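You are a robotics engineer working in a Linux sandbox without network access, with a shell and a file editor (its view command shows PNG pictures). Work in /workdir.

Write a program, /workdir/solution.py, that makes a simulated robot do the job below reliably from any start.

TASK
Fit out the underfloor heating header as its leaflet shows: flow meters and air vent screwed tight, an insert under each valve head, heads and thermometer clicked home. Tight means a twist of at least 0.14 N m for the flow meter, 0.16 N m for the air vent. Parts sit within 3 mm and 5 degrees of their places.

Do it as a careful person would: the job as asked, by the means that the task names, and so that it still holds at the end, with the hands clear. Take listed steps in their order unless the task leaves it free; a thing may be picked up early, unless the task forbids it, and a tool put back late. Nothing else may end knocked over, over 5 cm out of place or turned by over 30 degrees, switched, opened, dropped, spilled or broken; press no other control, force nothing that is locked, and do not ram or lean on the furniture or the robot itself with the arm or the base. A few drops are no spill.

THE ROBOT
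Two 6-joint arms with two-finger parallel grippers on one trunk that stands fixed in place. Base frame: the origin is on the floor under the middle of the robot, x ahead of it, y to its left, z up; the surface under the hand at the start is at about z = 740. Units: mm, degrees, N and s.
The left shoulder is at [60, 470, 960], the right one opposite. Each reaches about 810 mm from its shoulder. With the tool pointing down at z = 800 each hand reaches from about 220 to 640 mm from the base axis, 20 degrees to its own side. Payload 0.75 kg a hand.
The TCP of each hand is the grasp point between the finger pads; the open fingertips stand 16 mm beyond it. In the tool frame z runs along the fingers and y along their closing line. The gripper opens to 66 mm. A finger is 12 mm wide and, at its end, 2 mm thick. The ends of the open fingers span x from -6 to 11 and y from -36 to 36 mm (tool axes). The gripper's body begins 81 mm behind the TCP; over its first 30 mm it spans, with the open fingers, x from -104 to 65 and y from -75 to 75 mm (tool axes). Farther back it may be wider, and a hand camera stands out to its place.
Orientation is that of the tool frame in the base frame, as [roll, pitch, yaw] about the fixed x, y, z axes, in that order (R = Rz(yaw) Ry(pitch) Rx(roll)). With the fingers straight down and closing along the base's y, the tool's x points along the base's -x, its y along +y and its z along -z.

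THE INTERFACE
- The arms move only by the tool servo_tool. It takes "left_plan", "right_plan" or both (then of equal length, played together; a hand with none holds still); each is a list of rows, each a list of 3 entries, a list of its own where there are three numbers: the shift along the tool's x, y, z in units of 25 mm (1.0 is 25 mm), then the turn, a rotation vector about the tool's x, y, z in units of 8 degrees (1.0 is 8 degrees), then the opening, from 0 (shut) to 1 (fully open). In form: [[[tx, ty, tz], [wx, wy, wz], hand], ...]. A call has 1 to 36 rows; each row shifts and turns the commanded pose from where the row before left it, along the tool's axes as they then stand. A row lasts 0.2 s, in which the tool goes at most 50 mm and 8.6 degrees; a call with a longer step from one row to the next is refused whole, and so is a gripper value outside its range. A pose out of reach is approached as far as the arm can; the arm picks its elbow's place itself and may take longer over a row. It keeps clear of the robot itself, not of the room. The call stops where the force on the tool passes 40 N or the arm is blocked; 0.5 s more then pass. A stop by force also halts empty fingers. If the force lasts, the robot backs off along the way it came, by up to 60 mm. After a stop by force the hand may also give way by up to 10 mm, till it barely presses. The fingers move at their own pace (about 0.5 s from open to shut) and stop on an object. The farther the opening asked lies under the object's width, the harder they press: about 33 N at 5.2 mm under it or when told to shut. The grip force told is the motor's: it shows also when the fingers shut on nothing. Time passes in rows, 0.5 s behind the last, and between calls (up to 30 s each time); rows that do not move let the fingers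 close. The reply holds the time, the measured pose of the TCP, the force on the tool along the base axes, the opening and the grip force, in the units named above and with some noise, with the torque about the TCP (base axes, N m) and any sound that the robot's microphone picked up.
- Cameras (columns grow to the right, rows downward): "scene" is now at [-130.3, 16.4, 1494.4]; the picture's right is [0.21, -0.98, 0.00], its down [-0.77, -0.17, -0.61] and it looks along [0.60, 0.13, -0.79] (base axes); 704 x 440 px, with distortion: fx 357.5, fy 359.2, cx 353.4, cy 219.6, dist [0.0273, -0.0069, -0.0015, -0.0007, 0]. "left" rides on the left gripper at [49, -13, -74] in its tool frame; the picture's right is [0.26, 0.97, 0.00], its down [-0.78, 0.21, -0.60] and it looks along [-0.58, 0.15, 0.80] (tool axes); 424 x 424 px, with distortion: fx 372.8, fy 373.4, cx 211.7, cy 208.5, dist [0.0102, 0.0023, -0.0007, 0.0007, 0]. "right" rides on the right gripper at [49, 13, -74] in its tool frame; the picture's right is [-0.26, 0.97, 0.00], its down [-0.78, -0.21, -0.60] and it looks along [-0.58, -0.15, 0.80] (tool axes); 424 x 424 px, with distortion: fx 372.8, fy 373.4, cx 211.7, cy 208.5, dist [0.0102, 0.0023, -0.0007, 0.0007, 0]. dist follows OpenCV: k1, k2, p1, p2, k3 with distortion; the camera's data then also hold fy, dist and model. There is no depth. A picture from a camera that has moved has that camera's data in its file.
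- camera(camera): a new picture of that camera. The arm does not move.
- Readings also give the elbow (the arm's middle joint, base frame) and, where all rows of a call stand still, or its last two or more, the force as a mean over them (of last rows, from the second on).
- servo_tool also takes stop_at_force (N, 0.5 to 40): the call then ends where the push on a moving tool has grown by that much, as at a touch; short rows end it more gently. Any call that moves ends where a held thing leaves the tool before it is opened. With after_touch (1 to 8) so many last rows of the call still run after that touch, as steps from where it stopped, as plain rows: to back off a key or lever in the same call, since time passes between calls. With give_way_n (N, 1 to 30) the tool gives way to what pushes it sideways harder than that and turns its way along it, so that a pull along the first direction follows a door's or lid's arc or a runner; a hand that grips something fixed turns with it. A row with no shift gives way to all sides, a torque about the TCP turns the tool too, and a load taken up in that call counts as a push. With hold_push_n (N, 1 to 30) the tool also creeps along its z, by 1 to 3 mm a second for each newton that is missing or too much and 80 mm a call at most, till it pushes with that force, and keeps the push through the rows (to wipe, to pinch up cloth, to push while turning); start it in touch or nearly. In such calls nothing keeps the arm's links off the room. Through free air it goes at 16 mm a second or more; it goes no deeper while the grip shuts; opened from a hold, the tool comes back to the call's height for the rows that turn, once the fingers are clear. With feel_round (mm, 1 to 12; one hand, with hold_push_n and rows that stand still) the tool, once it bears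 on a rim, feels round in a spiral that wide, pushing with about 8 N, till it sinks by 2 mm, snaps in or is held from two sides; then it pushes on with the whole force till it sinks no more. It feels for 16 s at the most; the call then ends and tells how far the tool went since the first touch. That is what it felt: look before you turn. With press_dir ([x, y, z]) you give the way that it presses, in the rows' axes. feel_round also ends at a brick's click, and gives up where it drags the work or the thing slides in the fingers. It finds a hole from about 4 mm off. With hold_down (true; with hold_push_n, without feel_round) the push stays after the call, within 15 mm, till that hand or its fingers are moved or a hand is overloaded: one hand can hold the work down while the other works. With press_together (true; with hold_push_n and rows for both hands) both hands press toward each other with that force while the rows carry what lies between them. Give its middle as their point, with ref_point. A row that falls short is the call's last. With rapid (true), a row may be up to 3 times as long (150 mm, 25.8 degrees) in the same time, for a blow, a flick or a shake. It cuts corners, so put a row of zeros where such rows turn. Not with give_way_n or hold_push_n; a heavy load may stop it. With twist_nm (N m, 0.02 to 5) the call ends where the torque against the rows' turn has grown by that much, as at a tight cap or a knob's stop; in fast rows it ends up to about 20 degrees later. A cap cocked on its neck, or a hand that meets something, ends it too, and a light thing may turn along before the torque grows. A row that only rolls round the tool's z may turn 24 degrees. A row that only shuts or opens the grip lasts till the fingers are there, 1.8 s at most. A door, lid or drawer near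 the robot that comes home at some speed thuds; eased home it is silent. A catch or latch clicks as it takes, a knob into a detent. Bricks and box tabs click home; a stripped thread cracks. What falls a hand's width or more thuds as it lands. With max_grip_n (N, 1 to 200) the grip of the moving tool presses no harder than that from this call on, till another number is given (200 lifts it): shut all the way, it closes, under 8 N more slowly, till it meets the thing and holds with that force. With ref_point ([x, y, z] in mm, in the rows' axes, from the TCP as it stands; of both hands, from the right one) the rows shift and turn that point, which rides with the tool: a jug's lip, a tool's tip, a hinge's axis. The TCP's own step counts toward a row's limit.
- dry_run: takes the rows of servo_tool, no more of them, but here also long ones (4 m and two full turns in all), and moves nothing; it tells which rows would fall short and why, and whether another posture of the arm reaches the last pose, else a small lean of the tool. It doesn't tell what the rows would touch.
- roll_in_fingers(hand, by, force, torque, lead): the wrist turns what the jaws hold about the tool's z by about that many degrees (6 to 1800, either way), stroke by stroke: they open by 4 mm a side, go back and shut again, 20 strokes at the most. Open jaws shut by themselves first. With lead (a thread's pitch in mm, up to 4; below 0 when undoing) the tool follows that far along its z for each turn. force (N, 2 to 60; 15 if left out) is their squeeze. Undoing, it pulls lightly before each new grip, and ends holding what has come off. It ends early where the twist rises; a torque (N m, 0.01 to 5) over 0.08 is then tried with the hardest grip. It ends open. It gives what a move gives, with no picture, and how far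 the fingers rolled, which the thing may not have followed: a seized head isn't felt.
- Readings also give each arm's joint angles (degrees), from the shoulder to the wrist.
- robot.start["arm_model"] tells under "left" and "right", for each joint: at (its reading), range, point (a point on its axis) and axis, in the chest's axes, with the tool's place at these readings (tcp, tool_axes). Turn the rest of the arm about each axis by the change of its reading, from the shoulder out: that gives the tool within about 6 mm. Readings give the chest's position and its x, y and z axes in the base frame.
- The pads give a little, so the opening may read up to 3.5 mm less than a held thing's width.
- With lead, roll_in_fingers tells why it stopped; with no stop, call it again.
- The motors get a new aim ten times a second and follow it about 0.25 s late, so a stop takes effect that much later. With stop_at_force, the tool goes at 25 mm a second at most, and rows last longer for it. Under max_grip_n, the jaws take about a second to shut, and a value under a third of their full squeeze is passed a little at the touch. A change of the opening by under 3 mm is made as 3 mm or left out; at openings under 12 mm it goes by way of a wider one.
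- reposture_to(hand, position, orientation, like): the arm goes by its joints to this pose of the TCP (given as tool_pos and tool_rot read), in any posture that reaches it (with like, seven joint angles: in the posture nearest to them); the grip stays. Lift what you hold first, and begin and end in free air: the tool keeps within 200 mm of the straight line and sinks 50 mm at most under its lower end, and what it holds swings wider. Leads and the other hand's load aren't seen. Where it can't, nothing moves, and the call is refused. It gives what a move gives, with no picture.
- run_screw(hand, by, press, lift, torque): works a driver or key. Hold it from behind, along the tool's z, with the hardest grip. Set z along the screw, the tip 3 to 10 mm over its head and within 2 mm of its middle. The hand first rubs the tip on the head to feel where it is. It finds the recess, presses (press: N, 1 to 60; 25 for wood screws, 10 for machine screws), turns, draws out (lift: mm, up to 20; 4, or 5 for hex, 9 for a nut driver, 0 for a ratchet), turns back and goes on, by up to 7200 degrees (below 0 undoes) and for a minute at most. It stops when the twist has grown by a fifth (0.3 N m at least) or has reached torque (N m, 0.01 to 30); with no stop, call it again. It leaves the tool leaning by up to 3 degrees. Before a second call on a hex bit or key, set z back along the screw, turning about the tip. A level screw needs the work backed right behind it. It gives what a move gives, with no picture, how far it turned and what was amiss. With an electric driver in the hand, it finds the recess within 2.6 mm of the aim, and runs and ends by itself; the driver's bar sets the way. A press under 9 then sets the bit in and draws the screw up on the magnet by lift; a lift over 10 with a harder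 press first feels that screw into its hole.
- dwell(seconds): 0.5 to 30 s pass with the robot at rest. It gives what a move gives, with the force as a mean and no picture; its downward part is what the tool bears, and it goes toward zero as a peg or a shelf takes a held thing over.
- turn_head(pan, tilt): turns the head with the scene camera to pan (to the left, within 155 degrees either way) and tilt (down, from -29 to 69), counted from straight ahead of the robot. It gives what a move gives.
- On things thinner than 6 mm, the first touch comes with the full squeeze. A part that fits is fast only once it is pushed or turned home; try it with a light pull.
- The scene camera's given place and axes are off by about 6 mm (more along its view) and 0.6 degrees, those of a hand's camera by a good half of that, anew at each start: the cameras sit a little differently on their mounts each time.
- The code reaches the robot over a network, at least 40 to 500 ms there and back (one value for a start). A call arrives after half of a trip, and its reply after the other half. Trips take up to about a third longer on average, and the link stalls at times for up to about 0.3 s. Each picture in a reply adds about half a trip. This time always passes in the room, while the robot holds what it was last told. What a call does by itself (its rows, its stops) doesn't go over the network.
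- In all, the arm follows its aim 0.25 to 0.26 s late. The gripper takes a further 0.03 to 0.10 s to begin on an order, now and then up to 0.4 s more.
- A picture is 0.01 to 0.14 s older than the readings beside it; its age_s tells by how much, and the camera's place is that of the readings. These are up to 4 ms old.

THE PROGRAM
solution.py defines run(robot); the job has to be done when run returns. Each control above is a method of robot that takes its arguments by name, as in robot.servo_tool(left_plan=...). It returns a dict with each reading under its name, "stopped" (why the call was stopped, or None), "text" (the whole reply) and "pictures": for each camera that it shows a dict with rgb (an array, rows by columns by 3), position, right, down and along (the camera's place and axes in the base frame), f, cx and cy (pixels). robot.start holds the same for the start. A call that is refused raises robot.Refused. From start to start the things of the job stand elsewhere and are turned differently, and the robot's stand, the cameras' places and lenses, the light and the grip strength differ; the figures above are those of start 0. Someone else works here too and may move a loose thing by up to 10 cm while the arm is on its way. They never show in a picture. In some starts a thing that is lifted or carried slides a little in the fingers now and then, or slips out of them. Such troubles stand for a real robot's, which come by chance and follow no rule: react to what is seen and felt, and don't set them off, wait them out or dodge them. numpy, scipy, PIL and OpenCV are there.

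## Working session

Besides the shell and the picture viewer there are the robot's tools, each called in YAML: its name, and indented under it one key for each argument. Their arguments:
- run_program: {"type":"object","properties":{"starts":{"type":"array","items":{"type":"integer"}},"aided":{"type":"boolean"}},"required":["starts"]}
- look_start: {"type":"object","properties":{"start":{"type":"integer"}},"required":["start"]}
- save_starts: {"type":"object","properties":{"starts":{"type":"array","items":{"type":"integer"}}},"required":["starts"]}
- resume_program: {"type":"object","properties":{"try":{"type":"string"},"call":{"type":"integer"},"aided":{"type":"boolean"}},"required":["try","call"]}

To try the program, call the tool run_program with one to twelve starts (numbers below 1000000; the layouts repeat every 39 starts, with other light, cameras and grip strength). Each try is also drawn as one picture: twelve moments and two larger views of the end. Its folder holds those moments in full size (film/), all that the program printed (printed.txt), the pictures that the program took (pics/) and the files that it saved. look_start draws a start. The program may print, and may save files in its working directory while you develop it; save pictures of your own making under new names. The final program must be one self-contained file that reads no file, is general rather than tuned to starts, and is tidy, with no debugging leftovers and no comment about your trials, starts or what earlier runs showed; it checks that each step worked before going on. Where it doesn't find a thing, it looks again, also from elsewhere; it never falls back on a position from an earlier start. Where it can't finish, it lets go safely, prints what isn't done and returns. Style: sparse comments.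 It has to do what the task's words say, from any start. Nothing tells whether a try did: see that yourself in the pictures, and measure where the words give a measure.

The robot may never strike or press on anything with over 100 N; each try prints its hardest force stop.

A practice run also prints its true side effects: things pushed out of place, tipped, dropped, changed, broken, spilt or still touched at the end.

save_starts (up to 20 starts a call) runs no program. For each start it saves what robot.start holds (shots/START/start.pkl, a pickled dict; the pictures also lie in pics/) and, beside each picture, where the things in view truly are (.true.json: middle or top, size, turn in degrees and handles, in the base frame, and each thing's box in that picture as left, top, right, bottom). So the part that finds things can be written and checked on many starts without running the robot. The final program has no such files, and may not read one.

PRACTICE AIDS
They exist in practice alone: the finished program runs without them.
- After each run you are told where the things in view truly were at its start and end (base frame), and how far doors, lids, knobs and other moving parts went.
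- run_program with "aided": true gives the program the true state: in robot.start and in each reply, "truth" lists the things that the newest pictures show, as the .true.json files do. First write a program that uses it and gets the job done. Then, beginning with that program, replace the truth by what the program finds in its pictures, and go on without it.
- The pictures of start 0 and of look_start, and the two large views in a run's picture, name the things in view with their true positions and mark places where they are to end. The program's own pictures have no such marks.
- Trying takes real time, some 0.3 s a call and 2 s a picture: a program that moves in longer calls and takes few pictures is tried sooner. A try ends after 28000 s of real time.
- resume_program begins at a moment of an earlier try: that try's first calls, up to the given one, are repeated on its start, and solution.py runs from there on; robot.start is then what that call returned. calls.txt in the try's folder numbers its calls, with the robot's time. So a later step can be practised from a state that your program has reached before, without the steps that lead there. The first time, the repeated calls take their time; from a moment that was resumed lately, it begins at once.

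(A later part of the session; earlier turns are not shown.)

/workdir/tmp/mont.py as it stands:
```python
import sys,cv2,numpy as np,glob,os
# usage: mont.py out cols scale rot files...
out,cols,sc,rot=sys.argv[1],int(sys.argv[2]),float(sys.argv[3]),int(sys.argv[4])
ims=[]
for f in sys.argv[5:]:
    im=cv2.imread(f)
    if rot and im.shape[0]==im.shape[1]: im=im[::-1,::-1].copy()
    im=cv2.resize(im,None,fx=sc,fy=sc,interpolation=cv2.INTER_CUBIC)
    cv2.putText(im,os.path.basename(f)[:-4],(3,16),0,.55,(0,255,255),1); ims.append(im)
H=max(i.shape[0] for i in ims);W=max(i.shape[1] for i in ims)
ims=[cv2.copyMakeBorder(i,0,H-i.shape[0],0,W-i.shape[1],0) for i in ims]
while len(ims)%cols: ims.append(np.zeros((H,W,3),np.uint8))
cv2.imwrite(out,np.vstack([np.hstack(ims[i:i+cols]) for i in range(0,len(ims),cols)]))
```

View /workdir/tmp/a.png

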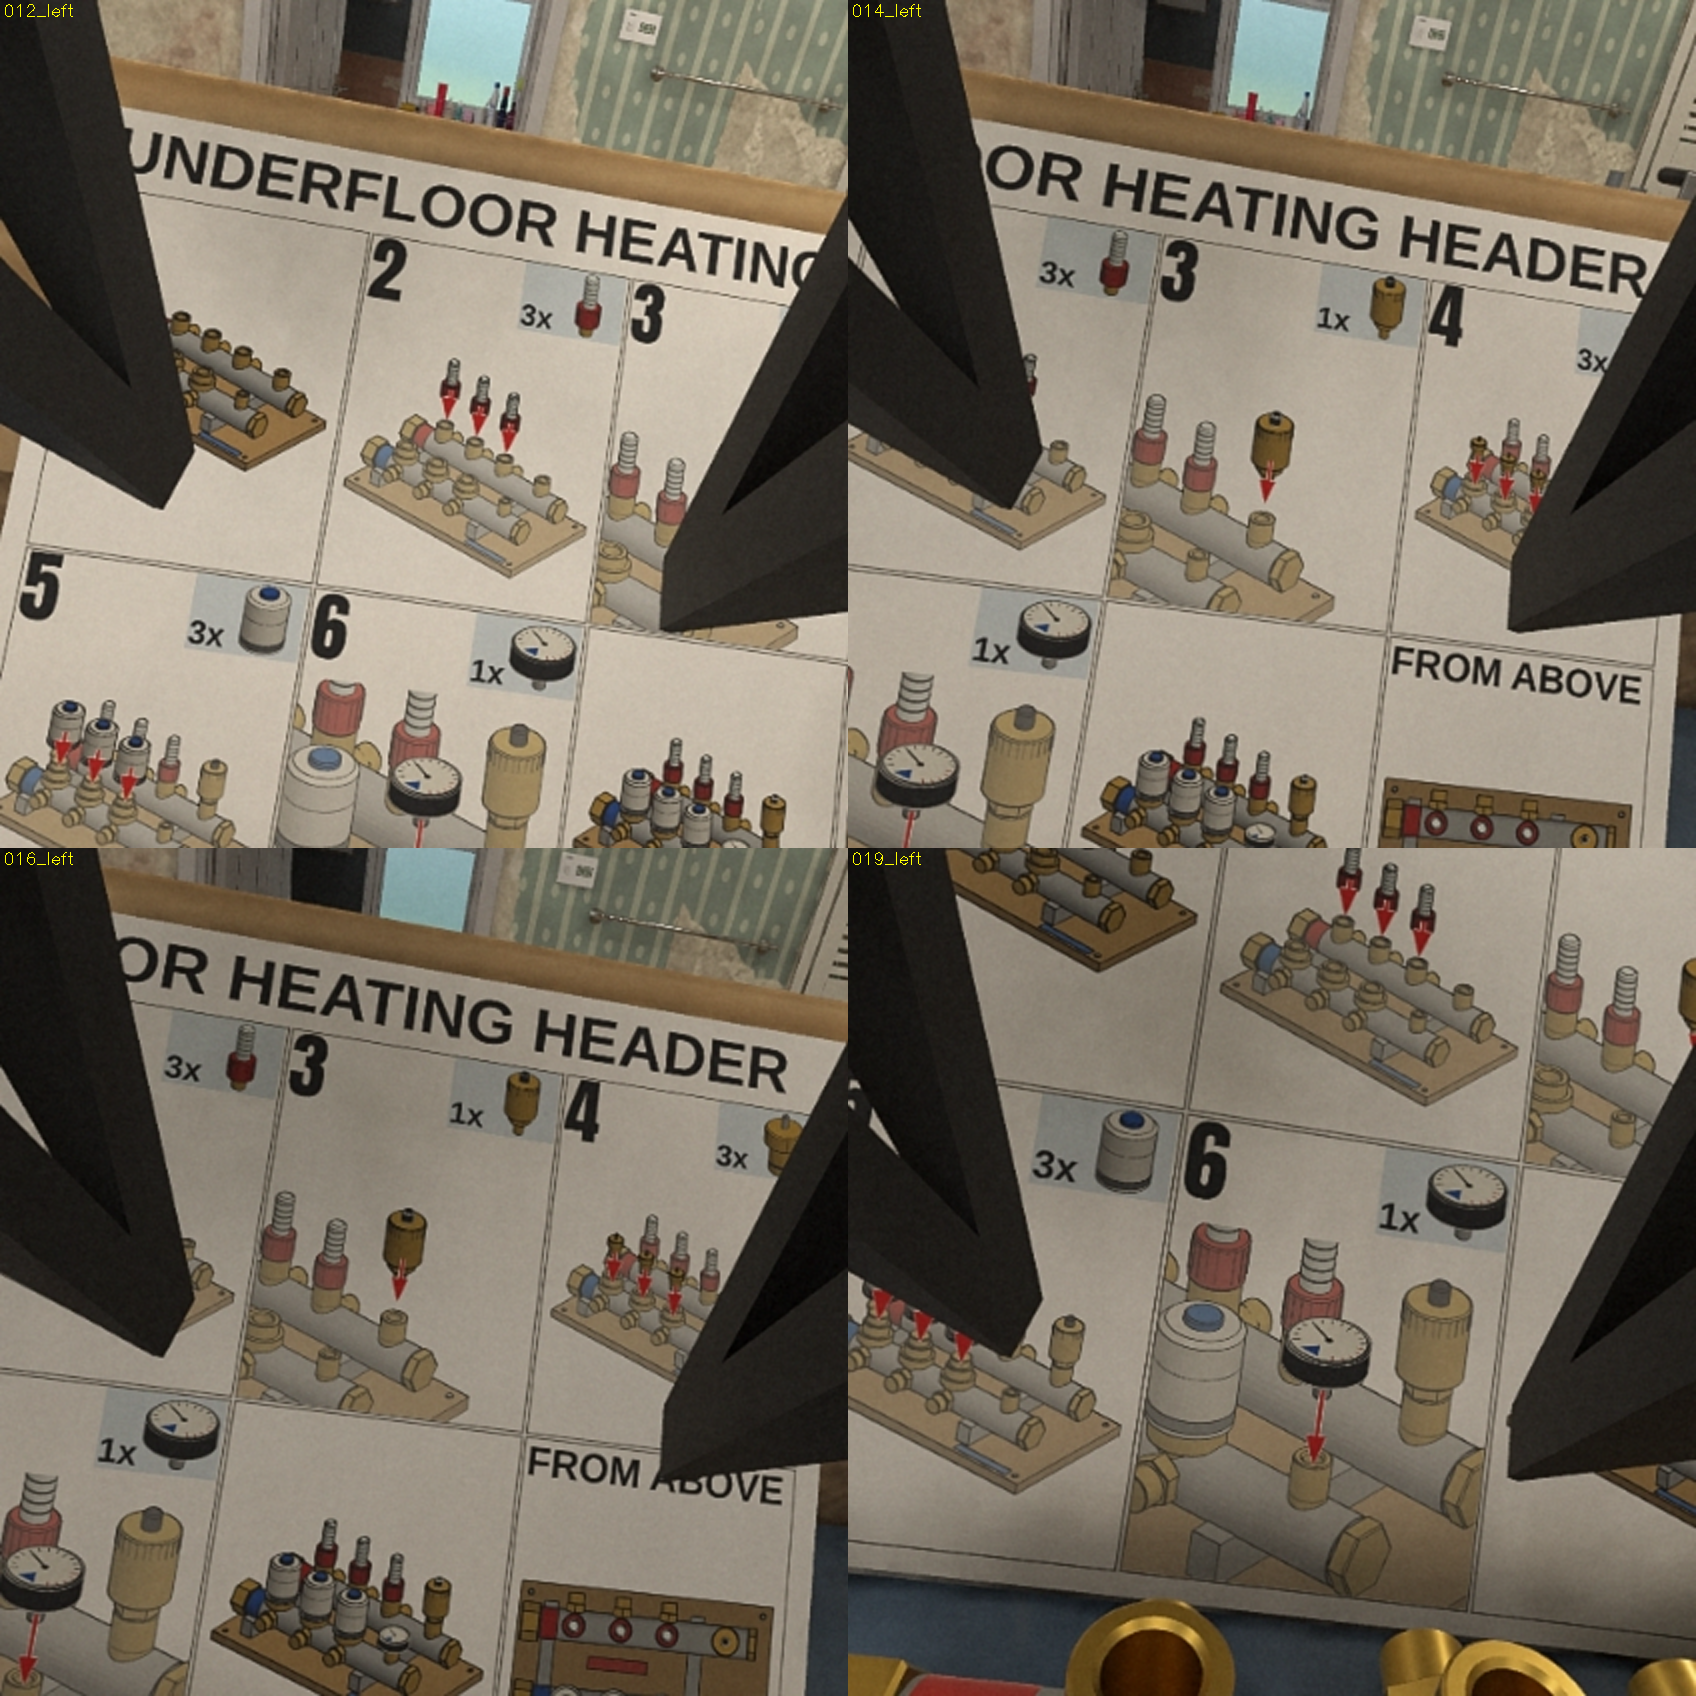

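View /workdir/tmp/b.png

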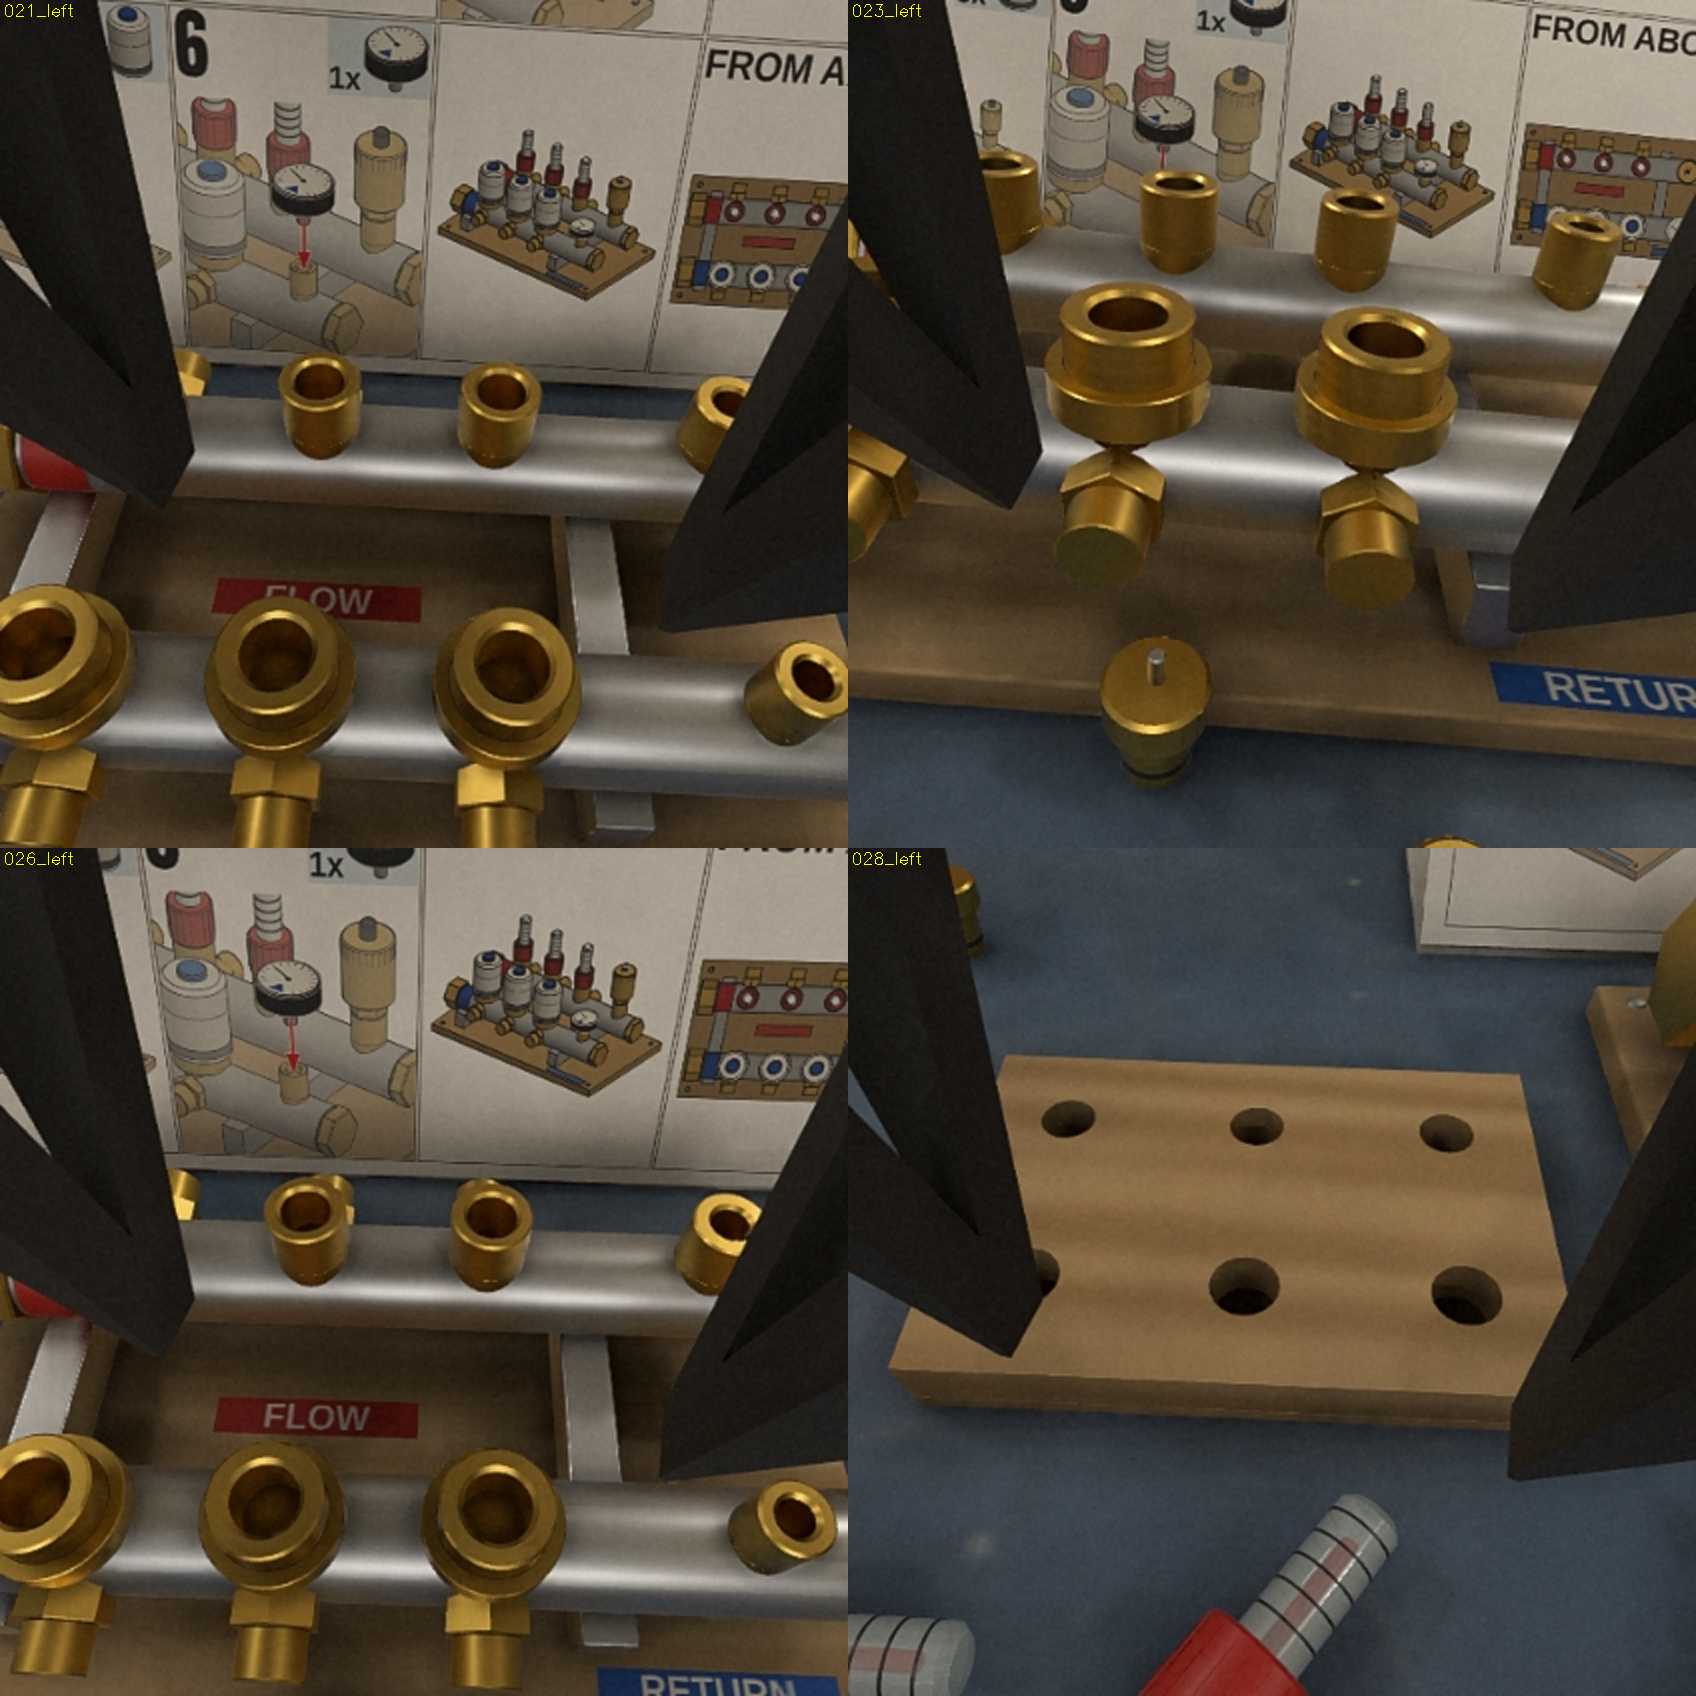

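View /workdir/tmp/c.png

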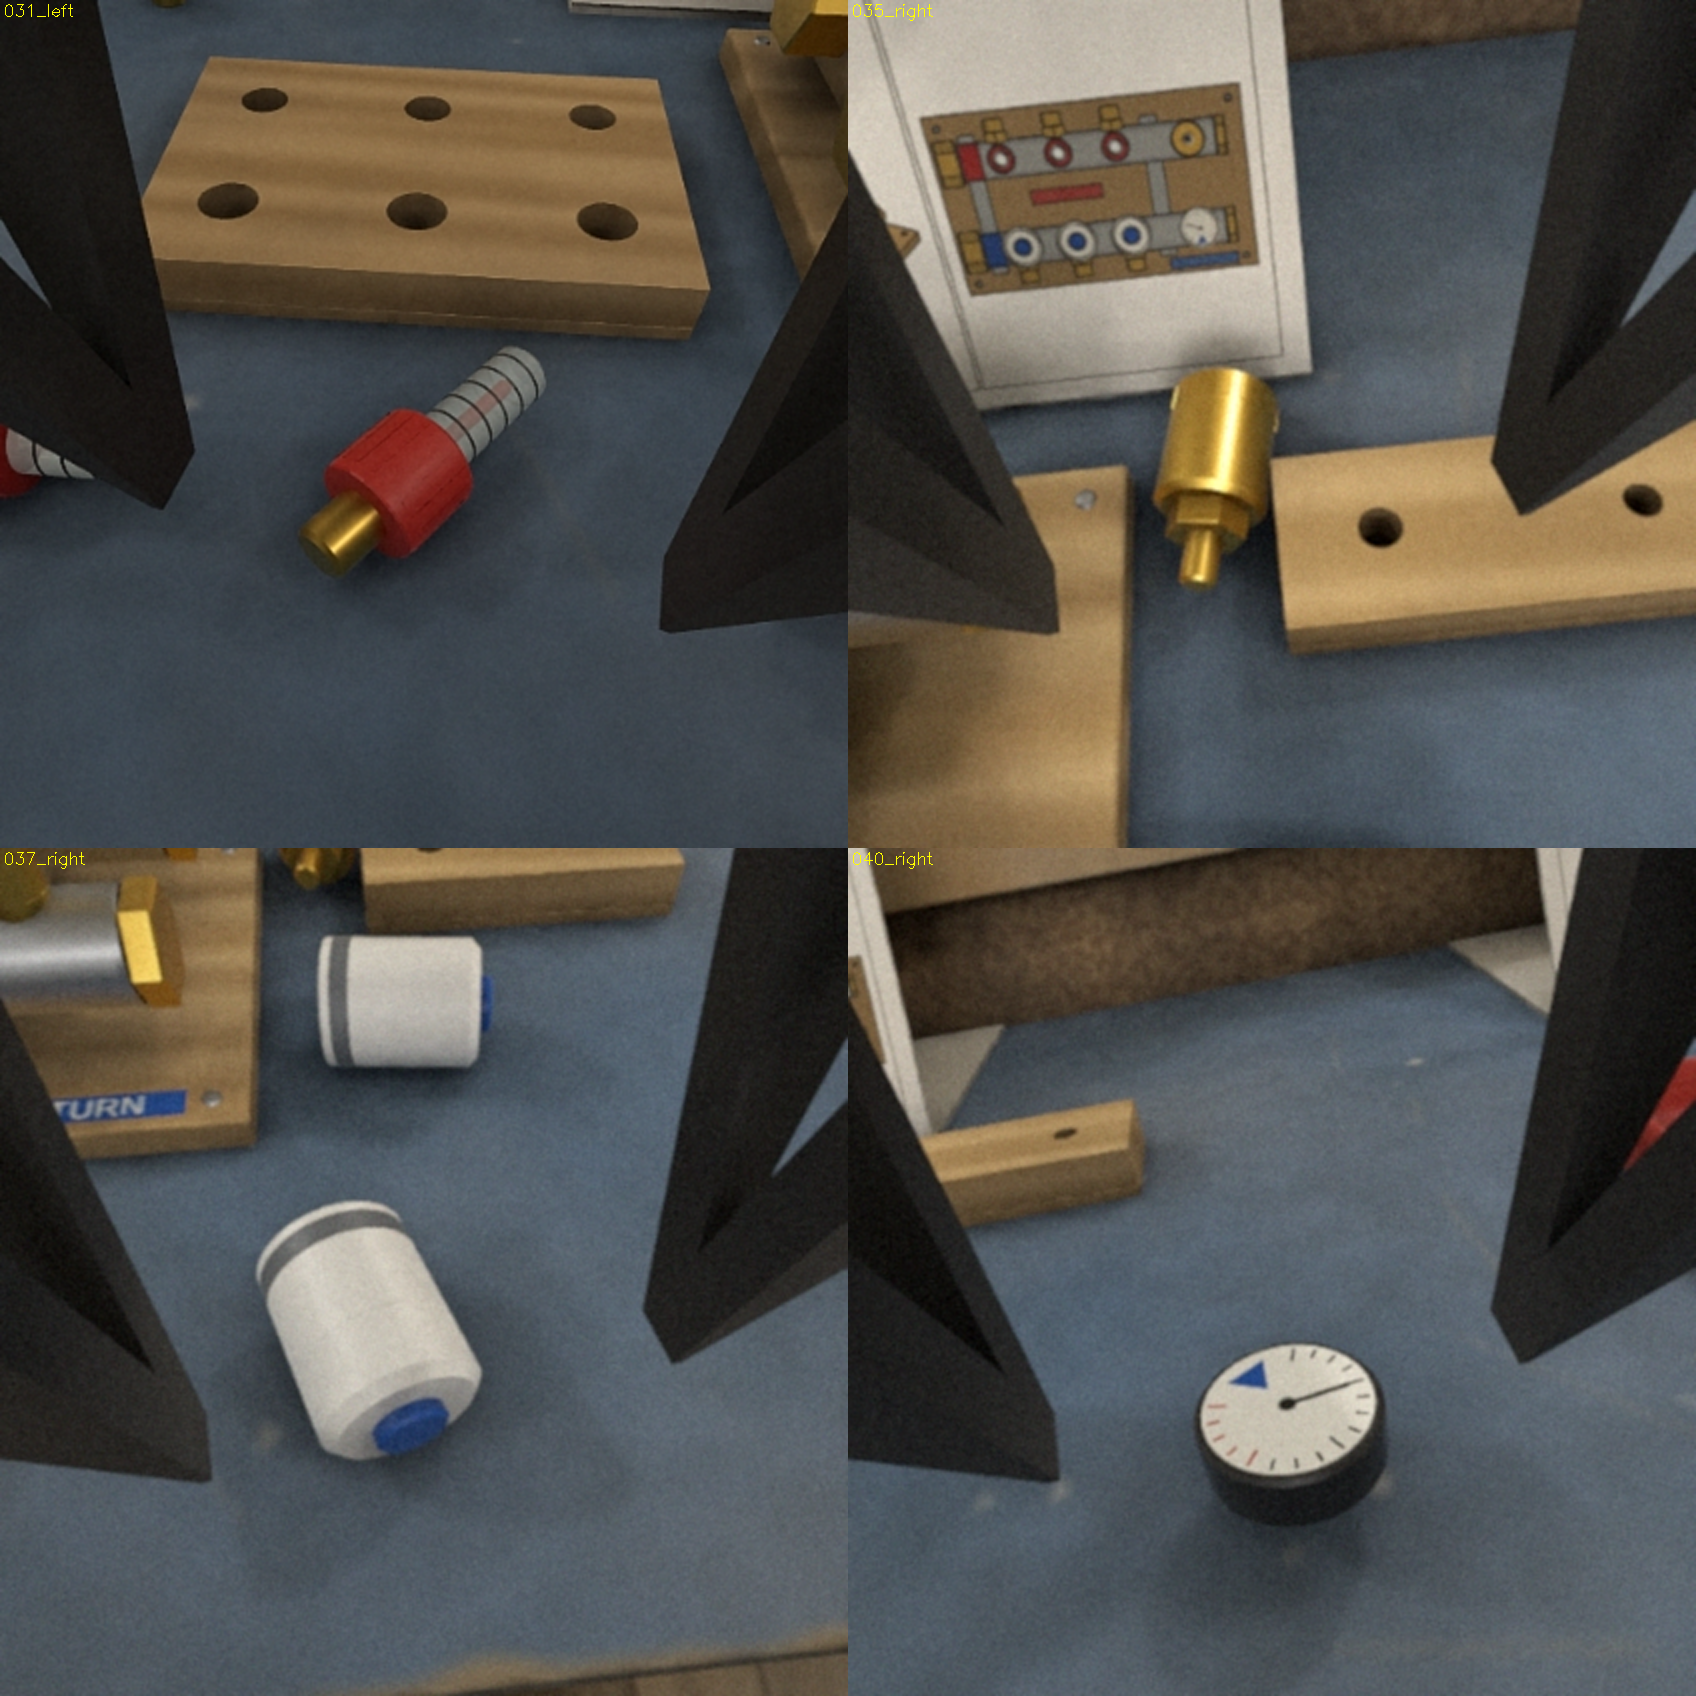

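```bash
cd /workdir
cat > tmp/base1.py <<'E'
import numpy as np, cv2, pickle, os, sys
from scipy.spatial.transform import Rotation as Rot

def rpy(r): return Rot.from_euler('xyz', r, degrees=True).as_matrix()
def rv(v): return Rot.from_rotvec(np.radians(v)).as_matrix()
def logr(R): return np.degrees(Rot.from_matrix(R).as_rotvec())
DOWN=np.diag([-1.,1,-1])
def ori(yaw=0,pitch=0,roll=0): return rv([0,0,yaw])@rv([0,pitch,0])@rv([roll,0,0])@DOWN
class Kin:
    def __init__(s,m):
        k=[0,1,3,4,5,6]
        s.at=np.array(m['at'])[k]; s.rng=np.array(m['range'])[k]; s.pt=np.array(m['point'])[k]+[0,0,960]; s.ax=np.array(m['axis'])[k]
        s.ax/=np.linalg.norm(s.ax,axis=1)[:,None]
        s.p=np.array(m['tcp'])+[0,0,960]; s.R=Rot.from_matrix(np.array(m['tool_axes']).T).as_matrix()
    def fk(s,q):
        R=np.eye(3); t=np.zeros(3); A=[];P=[]
        for i in range(6):
            A.append(R@s.ax[i]); P.append(R@s.pt[i]+t)
            Q=rv(s.ax[i]*(q[i]-s.at[i])); t=t+R@(s.pt[i]-Q@s.pt[i]); R=R@Q
        p=R@s.p+t; A=np.array(A);P=np.array(P)
        J=np.vstack([np.radians(np.cross(A,p-P)).T,A.T])
        return p,R@s.R,J
    def ik(s,p,R,q):
        q=np.array(q,float)
        for _ in range(60):
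            a,A,J=s.fk(q); e=np.r_[p-a,logr(R@A.T)]
            if np.abs(e).max()<1e-3: break
            d=np.linalg.solve(J.T@J+1e-3*np.eye(6),J.T@e); d*=min(1,15/np.abs(d).max()); q=np.clip(q+d,s.rng[:,0],s.rng[:,1])
        return q,np.abs(e).max()
class Bot:
    def __init__(s,robot):
        s.r=robot; s.last=robot.start; s.grip={'left':1.,'right':1.}; s.log=[]
        s.cmd={h:s.pose(h) for h in s.grip}; s.kin={h:Kin(robot.start['arm_model'][h]) for h in s.grip}
    def pose(s,h): return np.array(s.last[h+'_tool_pos'],float), rpy(s.last[h+'_tool_rot'])
    def q(s,h): return np.array(s.last[h+'_joint angles'])[[0,1,3,4,5,6]]
    def rows(s,p0,R0,p1,R1,g,step=35,astep=8):
        w=logr(R0.T@R1); n=int(max(1,np.ceil(np.linalg.norm(p1-p0)/step),np.ceil(np.linalg.norm(w)/astep)))
        out=[]; R=R0
        for i in range(n):
            out.append([list(R.T@(p1-p0)/n/25),list(w/n/8),g]); R=R@rv(w/n)
        return out
    def servo(s,h,rows,**k):
        s.last=s.r.servo_tool(**{h+'_plan':rows},**k); return s.last
    def goto(s,h,p,R,pad=2,**k):
        p=np.array(p,float); p0,R0=s.cmd[h]; rows=s.rows(p0,R0,p,R,s.grip[h])+[[[0,0,0],[0,0,0],s.grip[h]]]*pad
        for i in range(0,len(rows),36): s.servo(h,rows[i:i+36],**k)
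        s.cmd[h]=(p,R)
        q,Q=s.pose(h); qc,_=s.kin[h].ik(p,R,s.q(h)); qm,_=s.kin[h].ik(q,Q,s.q(h))
        print('goto',h,np.round(p,1),'err',np.round(q-p,1),np.round(logr(Q@R.T),1),'dq',np.round(qm-qc,2),'q',s.q(h),s.last['stopped'] or '')
    def pic(s,c):
        r=s.r.camera(camera=c); s.log.append((c,r['pictures'][c],{k:v for k,v in s.last.items() if k!='pictures'},dict(s.cmd),r.get('truth'))); return r
E
cat tmp/base1.py > solution.py; cat >> solution.py <<'E'
def run(robot):
    np.set_printoptions(suppress=True,linewidth=200)
    b=Bot(robot); rng=np.random.default_rng(1)
    tr={t['name']+str(int(t['size'][0])):t for t in robot.start['truth']}
    c=np.array(tr['drilled block160']['centre'])+[40,-268,50]
    b.goto('right',[300,-330,1050],ori(0))
    b.goto('left',[300,330,1050],ori(0))
    b.pic('scene')
    for h,sg in (('left',1),('right',-1)):
        n=0
        while n<26:
            R=ori(rng.uniform(-70,70)-sg*15,rng.uniform(-25,25),rng.uniform(-20,20))
            cam=np.array([49,-13*sg,-74.]); al=np.array([-.58,.15*sg,.8])
            p=c+[rng.uniform(-30,30),rng.uniform(-60,60),0]-R@(cam+al*rng.uniform(150,330))
            if p[2]<865 or p[0]>c[0]+20: continue
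            p0,R0=b.cmd[h]; q=b.q(h); ok=True
            for f in np.linspace(0,1,8)[1:]:
                q,e=b.kin[h].ik(p0+f*(p-p0),R0@rv(f*logr(R0.T@R)),q)
                if e>.01 or (np.minimum(q-b.kin[h].rng[:,0],b.kin[h].rng[:,1]-q)<8).any() or q[2]<30: ok=False
            if not ok: continue
            b.goto(h,p,R); b.pic(h); n+=1
        b.goto(h,[300,330*sg,1050],ori(0))
    pickle.dump((robot.start,b.log),open('log.pkl','wb'))
E
```

```text
(no output)
```

run_program:
  starts: [0]
  aided: true

```text
start 0: the program ran to its end; ended at 186 s after 109 calls; force stops 0; side effects: none; picture: runs/005_start0/film.png
truly, at the start (base frame, mm): valve insert middle [618.0, 460.0, 758.0], turned -131.0 degrees; valve insert middle [414.0, 86.0, 758.0], turned 119.0 degrees; valve insert middle [377.0, 31.0, 758.0], turned -17.0 degrees; flow meter middle [363.0, 222.0, 753.0], turned -13.0 degrees; valve head middle [462.0, -134.0, 760.0], turned 82.0 degrees; flow meter middle [368.0, 329.0, 753.0], turned -38.0 degrees; valve head middle [329.0, 136.0, 760.0], turned -174.0 degrees; flow meter middle [364.0, 422.0, 753.0], turned -91.0 degrees; valve head middle [338.0, -113.0, 760.0], turned 18.0 degrees; air vent middle [583.0, -107.0, 756.0], turned -100.0 degrees; thermometer middle [373.0, -292.0, 755.0], turned 123.0 degrees; drilled block middle [477.0, 338.0, 750.0], turned -90.0 degrees; drilled block middle [557.0, -186.0, 751.0], turned -90.0 degrees; leaflet middle [721.0, 70.0, 873.0], turned -90.0 degrees
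truly, at the end (base frame, mm): valve insert middle [618.0, 460.0, 758.0], turned -131.0 degrees; valve insert middle [414.0, 86.0, 758.0], turned 119.0 degrees; valve insert middle [377.0, 31.0, 758.0], turned -17.0 degrees; flow meter middle [363.0, 222.0, 753.0], turned -13.0 degrees; valve head middle [462.0, -134.0, 760.0], turned 82.0 degrees; flow meter middle [368.0, 329.0, 753.0], turned -38.0 degrees; valve head middle [329.0, 136.0, 760.0], turned -174.0 degrees; flow meter middle [364.0, 422.0, 753.0], turned -91.0 degrees; valve head middle [338.0, -113.0, 760.0], turned 18.0 degrees; air vent middle [583.0, -107.0, 756.0], turned -100.0 degrees; thermometer middle [373.0, -292.0, 755.0], turned 123.0 degrees; drilled block middle [477.0, 338.0, 750.0], turned -90.0 degrees; red tray middle [462.0, -480.0, 752.0], turned -90.0 degrees; small flush button middle [402.0, 590.0, 752.0], turned -90.0 degrees; drilled block middle [557.0, -186.0, 751.0], turned -90.0 degrees; large flush button middle [477.0, 590.0, 752.0], turned -90.0 degrees
6 -0.1] dq [ 0.03  1.62 -0.45 -0.03  0.44  0.01] q [ 66.1  26.6  84.8 -16.1  52.9  53.6] 
goto right [ 508.3 -125.8  915.3] err [-1.6  1.   4.3] [ 0.3 -0.  -0.2] dq [ 0.08 -0.62  0.41  0.29 -0.08  0.23] q [ 28.2  41.9  57.3  28.5  77.4 -56.6] 
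goto right [381.  -50.7 949.4] err [ -0.4  -2.3 -16.2] [-1.5  1.3  0. ] dq [-0.19  1.57  0.27  0.25  0.09 -0.3 ] q [ 56.2  29.9  72.2 -10.7  69.4  -5. ] 
goto right [405.9  22.3 900.3] err [-1.2  1.1  5.9] [-0.  -0.2  0.5] dq [ 0.2  -0.11 -0.93 -0.15  0.96 -0.21] q [53.4 48.7 43.5  5.2 77.1 30.4] 
goto right [434.    7.9 878.9] err [ -3.1  -0.2 -18. ] [-1.7  0.9  0.1] dq [ 0.34  1.95 -0.52 -0.52  0.38  0.39] q [50.1 45.6 59.3  7.3 58.2  7.4] 
goto right [383.8  -0.3 867. ] err [  0.7  -2.7 -15.7] [-1.7  1.  -0.2] dq [-0.22  1.92 -0.7   0.42  0.59 -0.54] q [ 62.4  38.1  78.1 -28.9  47.8  26.9] 
goto right [381.6 -46.7 919.7] err [ -1.9   1.  -12.7] [-1.1  0.5 -0.1] dq [ 0.33  1.48 -0.1  -0.37 -0.05  0.62] q [ 58.2  27.1  84.1 -17.8  52.4   5. ] 
goto right [344.6  74.8 908.8] err [ 1.  -1.7  4.4] [ 0.2 -0.2  0.1] dq [-0.14 -0.71  0.54 -0.09 -0.16 -0.21] q [ 68.3  41.3  59.9 -22.3  58.   85.2] 
goto right [448.7 -27.7 899.3] err [-1.8  0.5  4.5] [ 0.3 -0.1  0.2] dq [ 0.12 -0.66  0.39  0.12 -0.03 -0.06] q [ 47.6  41.7  57.3   3.9  67.3 -34.2] 
goto right [363.2 -20.9 889.6] err [  0.3  -1.4 -12.6] [-1.5  0.5  0.2] dq [-0.03  1.56 -0.4  -0.13  0.38 -0.31] q [ 61.6  30.   86.4 -22.5  45.1  24.9] 
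goto right [423.8 -59.3 891.1] err [-1.8  0.9  5.7] [ 0.2 -0.4  0.3] dq [ 0.23 -0.71  0.14 -0.17  0.17  0.09] q [ 42.8  31.6  78.7  20.2  54.5 -33.5] 
goto right [ 421.8 -133.4  944.8] err [  0.4   3.1 -11. ] [-0.6  1.2  0.3] dq [ 0.16  1.86 -0.87  0.22  0.37 -0.12] q [ 36.2  24.   83.   19.3  65.4 -28.2] 
goto right [396.9  27.9 925.6] err [ 0.6 -1.1  4.8] [ 0.2 -0.1  0.1] dq [-0.14 -0.52  0.08  0.11  0.17 -0.22] q [56.3 41.  54.1 -1.6 67.4 16.7] 
goto right [424.3 -65.7 870.3] err [ -1.7  -0.2 -13.6] [-1.2  1.1  0.1] dq [ 0.11  1.73 -0.58  0.07  0.51 -0.1 ] q [ 48.9  31.4  86.8  -3.4  41.  -16.3] 
goto right [335.5  23.3 926.8] err [-0.6 -2.7 -7.9] [-1.2  0.1  0.1] dq [ 0.07  0.57  0.35 -0.45  0.24  0.03] q [63.5 30.7 75.4 -9.6 53.9 75. ] 
goto right [421.6   3.3 917.3] err [-1.8  0.9  5.2] [ 0.1 -0.  -0.2] dq [ 0.2  -0.2  -0.61 -0.01  0.77  0.3 ] q [54.5 48.  41.6 -5.3 81.1  1.9] 
goto right [ 300. -330. 1050.] err [ 2.3  2.6 -0.9] [0.1 0.3 0.2] dq [ 0.05  0.77 -0.54  0.24 -0.01 -0.16] q [ 30.3 -14.5 107.6   0.3  87.1  30.1]
```

```bash
cd /workdir; ls -l --time-style=full-iso runs/005_start0 | head; head -32 runs/005_start0/printed.txt; P=runs/005_start0/pics; python3 tmp/mont.py tmp/a.png 6 0.7 1 $(ls $P/*_left.png | tail -n +2| head -12) $(ls $P/*_right.png | tail -n +2| head -12)
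```

```text
total 32220
-rw-r--r-- 1 agent agent     2126 1970-01-01 00:00:00.000000000 +0000 calls.txt
drwxr-xr-x 2 agent agent     4096 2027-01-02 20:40:33.609262371 +0000 film
-rw-r--r-- 1 agent agent  1586871 1970-01-01 00:00:00.000000000 +0000 film.png
-rw-r--r-- 1 agent agent 31371483 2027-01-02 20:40:24.541261989 +0000 log.pkl
drwxr-xr-x 2 agent agent     4096 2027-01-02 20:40:21.079577664 +0000 pics
-rw-r--r-- 1 agent agent     8332 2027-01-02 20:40:24.505261987 +0000 printed.txt
-rw-r--r-- 1 agent agent     4016 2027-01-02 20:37:22.129247529 +0000 solution.py
goto right [ 300. -330. 1050.] err [ 2.1  2.  -2.3] [ 0.4  0.5 -0.2] dq [-0.29  0.71 -0.22  0.6  -0.26 -0.12] q [ 30.  -14.6 108.    0.6  86.9  30.1] 
goto left [ 300.  330. 1050.] err [ 0.3 -0.9 -2.9] [0.  0.4 0. ] dq [-0.02  0.39  0.19  0.2  -0.24 -0.03] q [ 30.3 -14.9 108.4   0.2  86.8  30.2] 
goto left [414.3  23.  914.7] err [1.9 0.3 3.1] [-0.1 -0.  -0.1] dq [-0.19  0.46 -1.48  0.03  0.92 -0.35] q [53.1 53.9 30.7 -4.7 96.8 83.4] 
goto left [351.1 175.9 945.4] err [-0.6 -0.2 -5.6] [1.  0.4 0.4] dq [ 0.29  0.97 -0.26 -0.48  0.48  0.77] q [ 49.7   7.1 106.  -10.8  55.6  -0.4] 
goto left [343.5  75.9 920.8] err [0.1 2.1 2.6] [-0.1 -0.1 -0.2] dq [-0.16 -0.63  0.49  0.06 -0.13 -0.36] q [ 61.3  22.   88.4 -20.   61.7  57.5] 
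goto left [441.  202.6 972.7] err [-1.5 -0.1  3.9] [-0.2 -0.5 -0.1] dq [ 0.15 -0.75  0.43 -0.07 -0.22  0.1 ] q [ 35.1  23.   74.    0.1  84.6 -44.4] 
goto left [371.6  11.  915.7] err [ 0.5 -0.3  2.5] [-0.1 -0.1 -0. ] dq [-0.01  0.06 -0.58 -0.06  0.36 -0.16] q [ 61.9  51.7  36.5 -17.2  97.5  59.8] 
goto left [433.9 190.3 866.9] err [-1.8 -0.7 -8.5] [ 0.8  1.  -0.1] dq [ 0.23  1.24 -0.39  0.08  0.44 -0.04] q [ 40.1  18.5 109.4 -14.4  30.1  -4.7] 
goto left [383.7   6.5 881. ] err [1.1 2.4 4. ] [ 0.1 -0.3 -0.2] dq [-0.13 -0.65  0.45 -0.29  0.08 -0.26] q [ 59.8  40.4  63.8 -15.3  67.2  75.7] 
goto left [495.5 150.  918.4] err [-0.3 -1.8  2.8] [-0.3  0.   0.1] dq [ 0.08  0.18 -0.9   0.27  0.56  0.18] q [ 36.3  50.5  36.7   0.5 100.8 -33.5] 
goto left [400.6  52.2 880. ] err [ 0.5  1.2 -8. ] [0.8 0.6 0.2] dq [-0.11  1.06 -0.39  0.06  0.31 -0.03] q [ 56.3  35.1  76.3 -17.9  59.3  76.2] 
goto left [456.1 166.2 901.8] err [-1.4 -0.5  3.7] [-0.4 -0.2  0.1] dq [ 0.05 -0.66  0.44  0.28 -0.19  0.04] q [ 31.2  27.4  82.6  18.   64.4 -46.5] 
goto left [464.2  31.5 866.1] err [1.1 0.6 4.1] [-0.2 -0.1 -0. ] dq [-0.16 -0.28 -0.24  0.12  0.4  -0.17] q [44.  45.3 57.7 10.9 63.2 51.7] 
goto left [455.5 190.6 975.8] err [  1.1  -1.5 -10.6] [0.2 1.2 0.2] dq [-0.11  1.47 -0.27  0.49 -0.06  0.04] q [ 30.3  27.6  69.6  12.5  84.5 -30. ] 
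goto left [465.7 172.7 888.1] err [ 2.  -1.5  8. ] [-0.1 -0.5 -0.3] dq [ 0.08 -0.3  -1.11 -0.21  0.92  0.15] q [28.8 34.1 73.4 19.9 74.3 -9. ] 
goto left [430.7 212.4 903.8] err [ 0.5 -0.2 -7.9] [0.4 1.8 0.5] dq [-0.28  1.64 -1.04  0.65  1.17  0.04] q [ 32.   17.4 100.    8.1  51.8 -38.7] 
goto left [434.3 196.9 933.8] err [ -0.7   1.5 -12.5] [0.9 1.6 0.5] dq [-0.12  1.58 -0.08  0.03  0.31  0.39] q [ 33.2  15.5  97.9   8.2  52.8 -49.7] 
goto left [487.2 246.2 941.1] err [-0.3  0.2  2.4] [-0.3 -0.3  0.1] dq [-0.08 -0.45  0.3   0.2  -0.2  -0.07] q [ 19.4  27.6  75.3  20.6  80.  -65.1] 
goto left [502.3 114.2 876.7] err [2.2 0.2 4.2] [-0.5  0.2  0.1] dq [-0.3   0.41 -1.49  0.51  0.96  0.08] q [ 32.5  54.8  37.7  17.7  91.4 -37.1] 
goto left [461.8  40.  865.1] err [ -2.1   3.9 -16.6] [1.6 1.6 0. ] dq [-0.12  1.74 -0.33 -0.06  0.81  0.  ] q [44.8 44.5 63.1  7.  59.4 87.5] 
goto left [419.5 122.1 992. ] err [  2.3  -1.7 -11.7] [0.8 0.9 0.4] dq [ 0.03  1.64 -0.46 -0.09 -0.11  0.4 ] q [37.1 24.5 73.1 18.3 76.1 38.5] 
goto left [ 383.2   10.  1008.7] err [2.1 0.2 3. ] [-0.3 -0.3  0.2] dq [-0.17  0.08 -0.7  -0.03  0.19  0.1 ] q [49.4 41.1 38.2 15.2 93.5 61.4] 
goto left [431.2 106.7 932. ] err [ -0.8  -1.3 -14.2] [1.2 1.4 0.2] dq [ 0.09  2.2  -1.13  0.19  0.83  0.25] q [45.4 39.7 57.3 -2.1 87.5 -0.5] 
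goto left [419.2  67.8 907.1] err [  0.7   0.8 -14.4] [1.4 1.4 0.2] dq [-0.21  2.13 -1.11  0.35  0.93 -0.19] q [50.8 34.8 71.4 -7.9 65.1 55. ] 
goto left [377.4  82.  962.2] err [1.3 0.4 2.6] [-0.2  0.1  0.5] dq [-0.25  0.1  -0.71  0.23  0.59  0.09] q [ 55.   34.6  57.9 -11.3  93.    8.1] 
goto left [434.1 155.7 900. ] err [ -0.7  -0.1 -11.1] [1.  1.1 0.2] dq [ 0.13  1.55 -0.45 -0.25  0.32  0.45] q [ 38.3  24.4  89.9   5.2  55.2 -21.6] 
goto left [452.3 148.4 938.7] err [-0.7 -0.2  2.6] [-0.3  0.2  0.1] dq [-0.06 -0.24 -0.08  0.34  0.26 -0.  ] q [ 37.9  30.8  68.1   3.8  79.5 -25.2] 
goto left [389.3 136.3 964.7] err [ 2.4 -0.3 -9.6] [ 1.2  1.4 -0. ] dq [-0.28  1.94 -1.23  0.23  1.09 -0.34] q [ 45.3  20.   83.   -0.1  71.3 -11.1] 
goto left [ 300.  330. 1050.] err [ 3.9 -0.7 -1. ] [-0.1  0.3 -0.4] dq [-0.44  0.85 -0.6   0.23 -0.03 -0.85] q [ 29.8 -14.4 107.6   0.3  87.1  29.4] 
goto right [401.4 -14.7 905.7] err [ 1.7 -1.8  5.1] [ 0.2 -0.2 -0.4] dq [-0.23 -0.53 -0.   -0.07  0.28  0.18] q [51.1 37.2 64.1  5.6 65.7 13.4] 
goto right [390.8 -57.9 942.5] err [  1.5   0.6 -13.5] [-0.8  0.7 -0.3] dq [-0.13  1.68 -0.35  0.09 -0.19  0.2 ] q [ 54.1  33.6  66.2  -8.1  75.1 -13.5] 
goto right [448.6 -24.3 890.9] err [-1.7  0.7  4.5] [ 0.1 -0.4  0.2] dq [ 0.24 -0.68  0.45 -0.21 -0.08  0.09] q [ 46.   50.1  42.7   9.2  80.9 -15.8] 
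```

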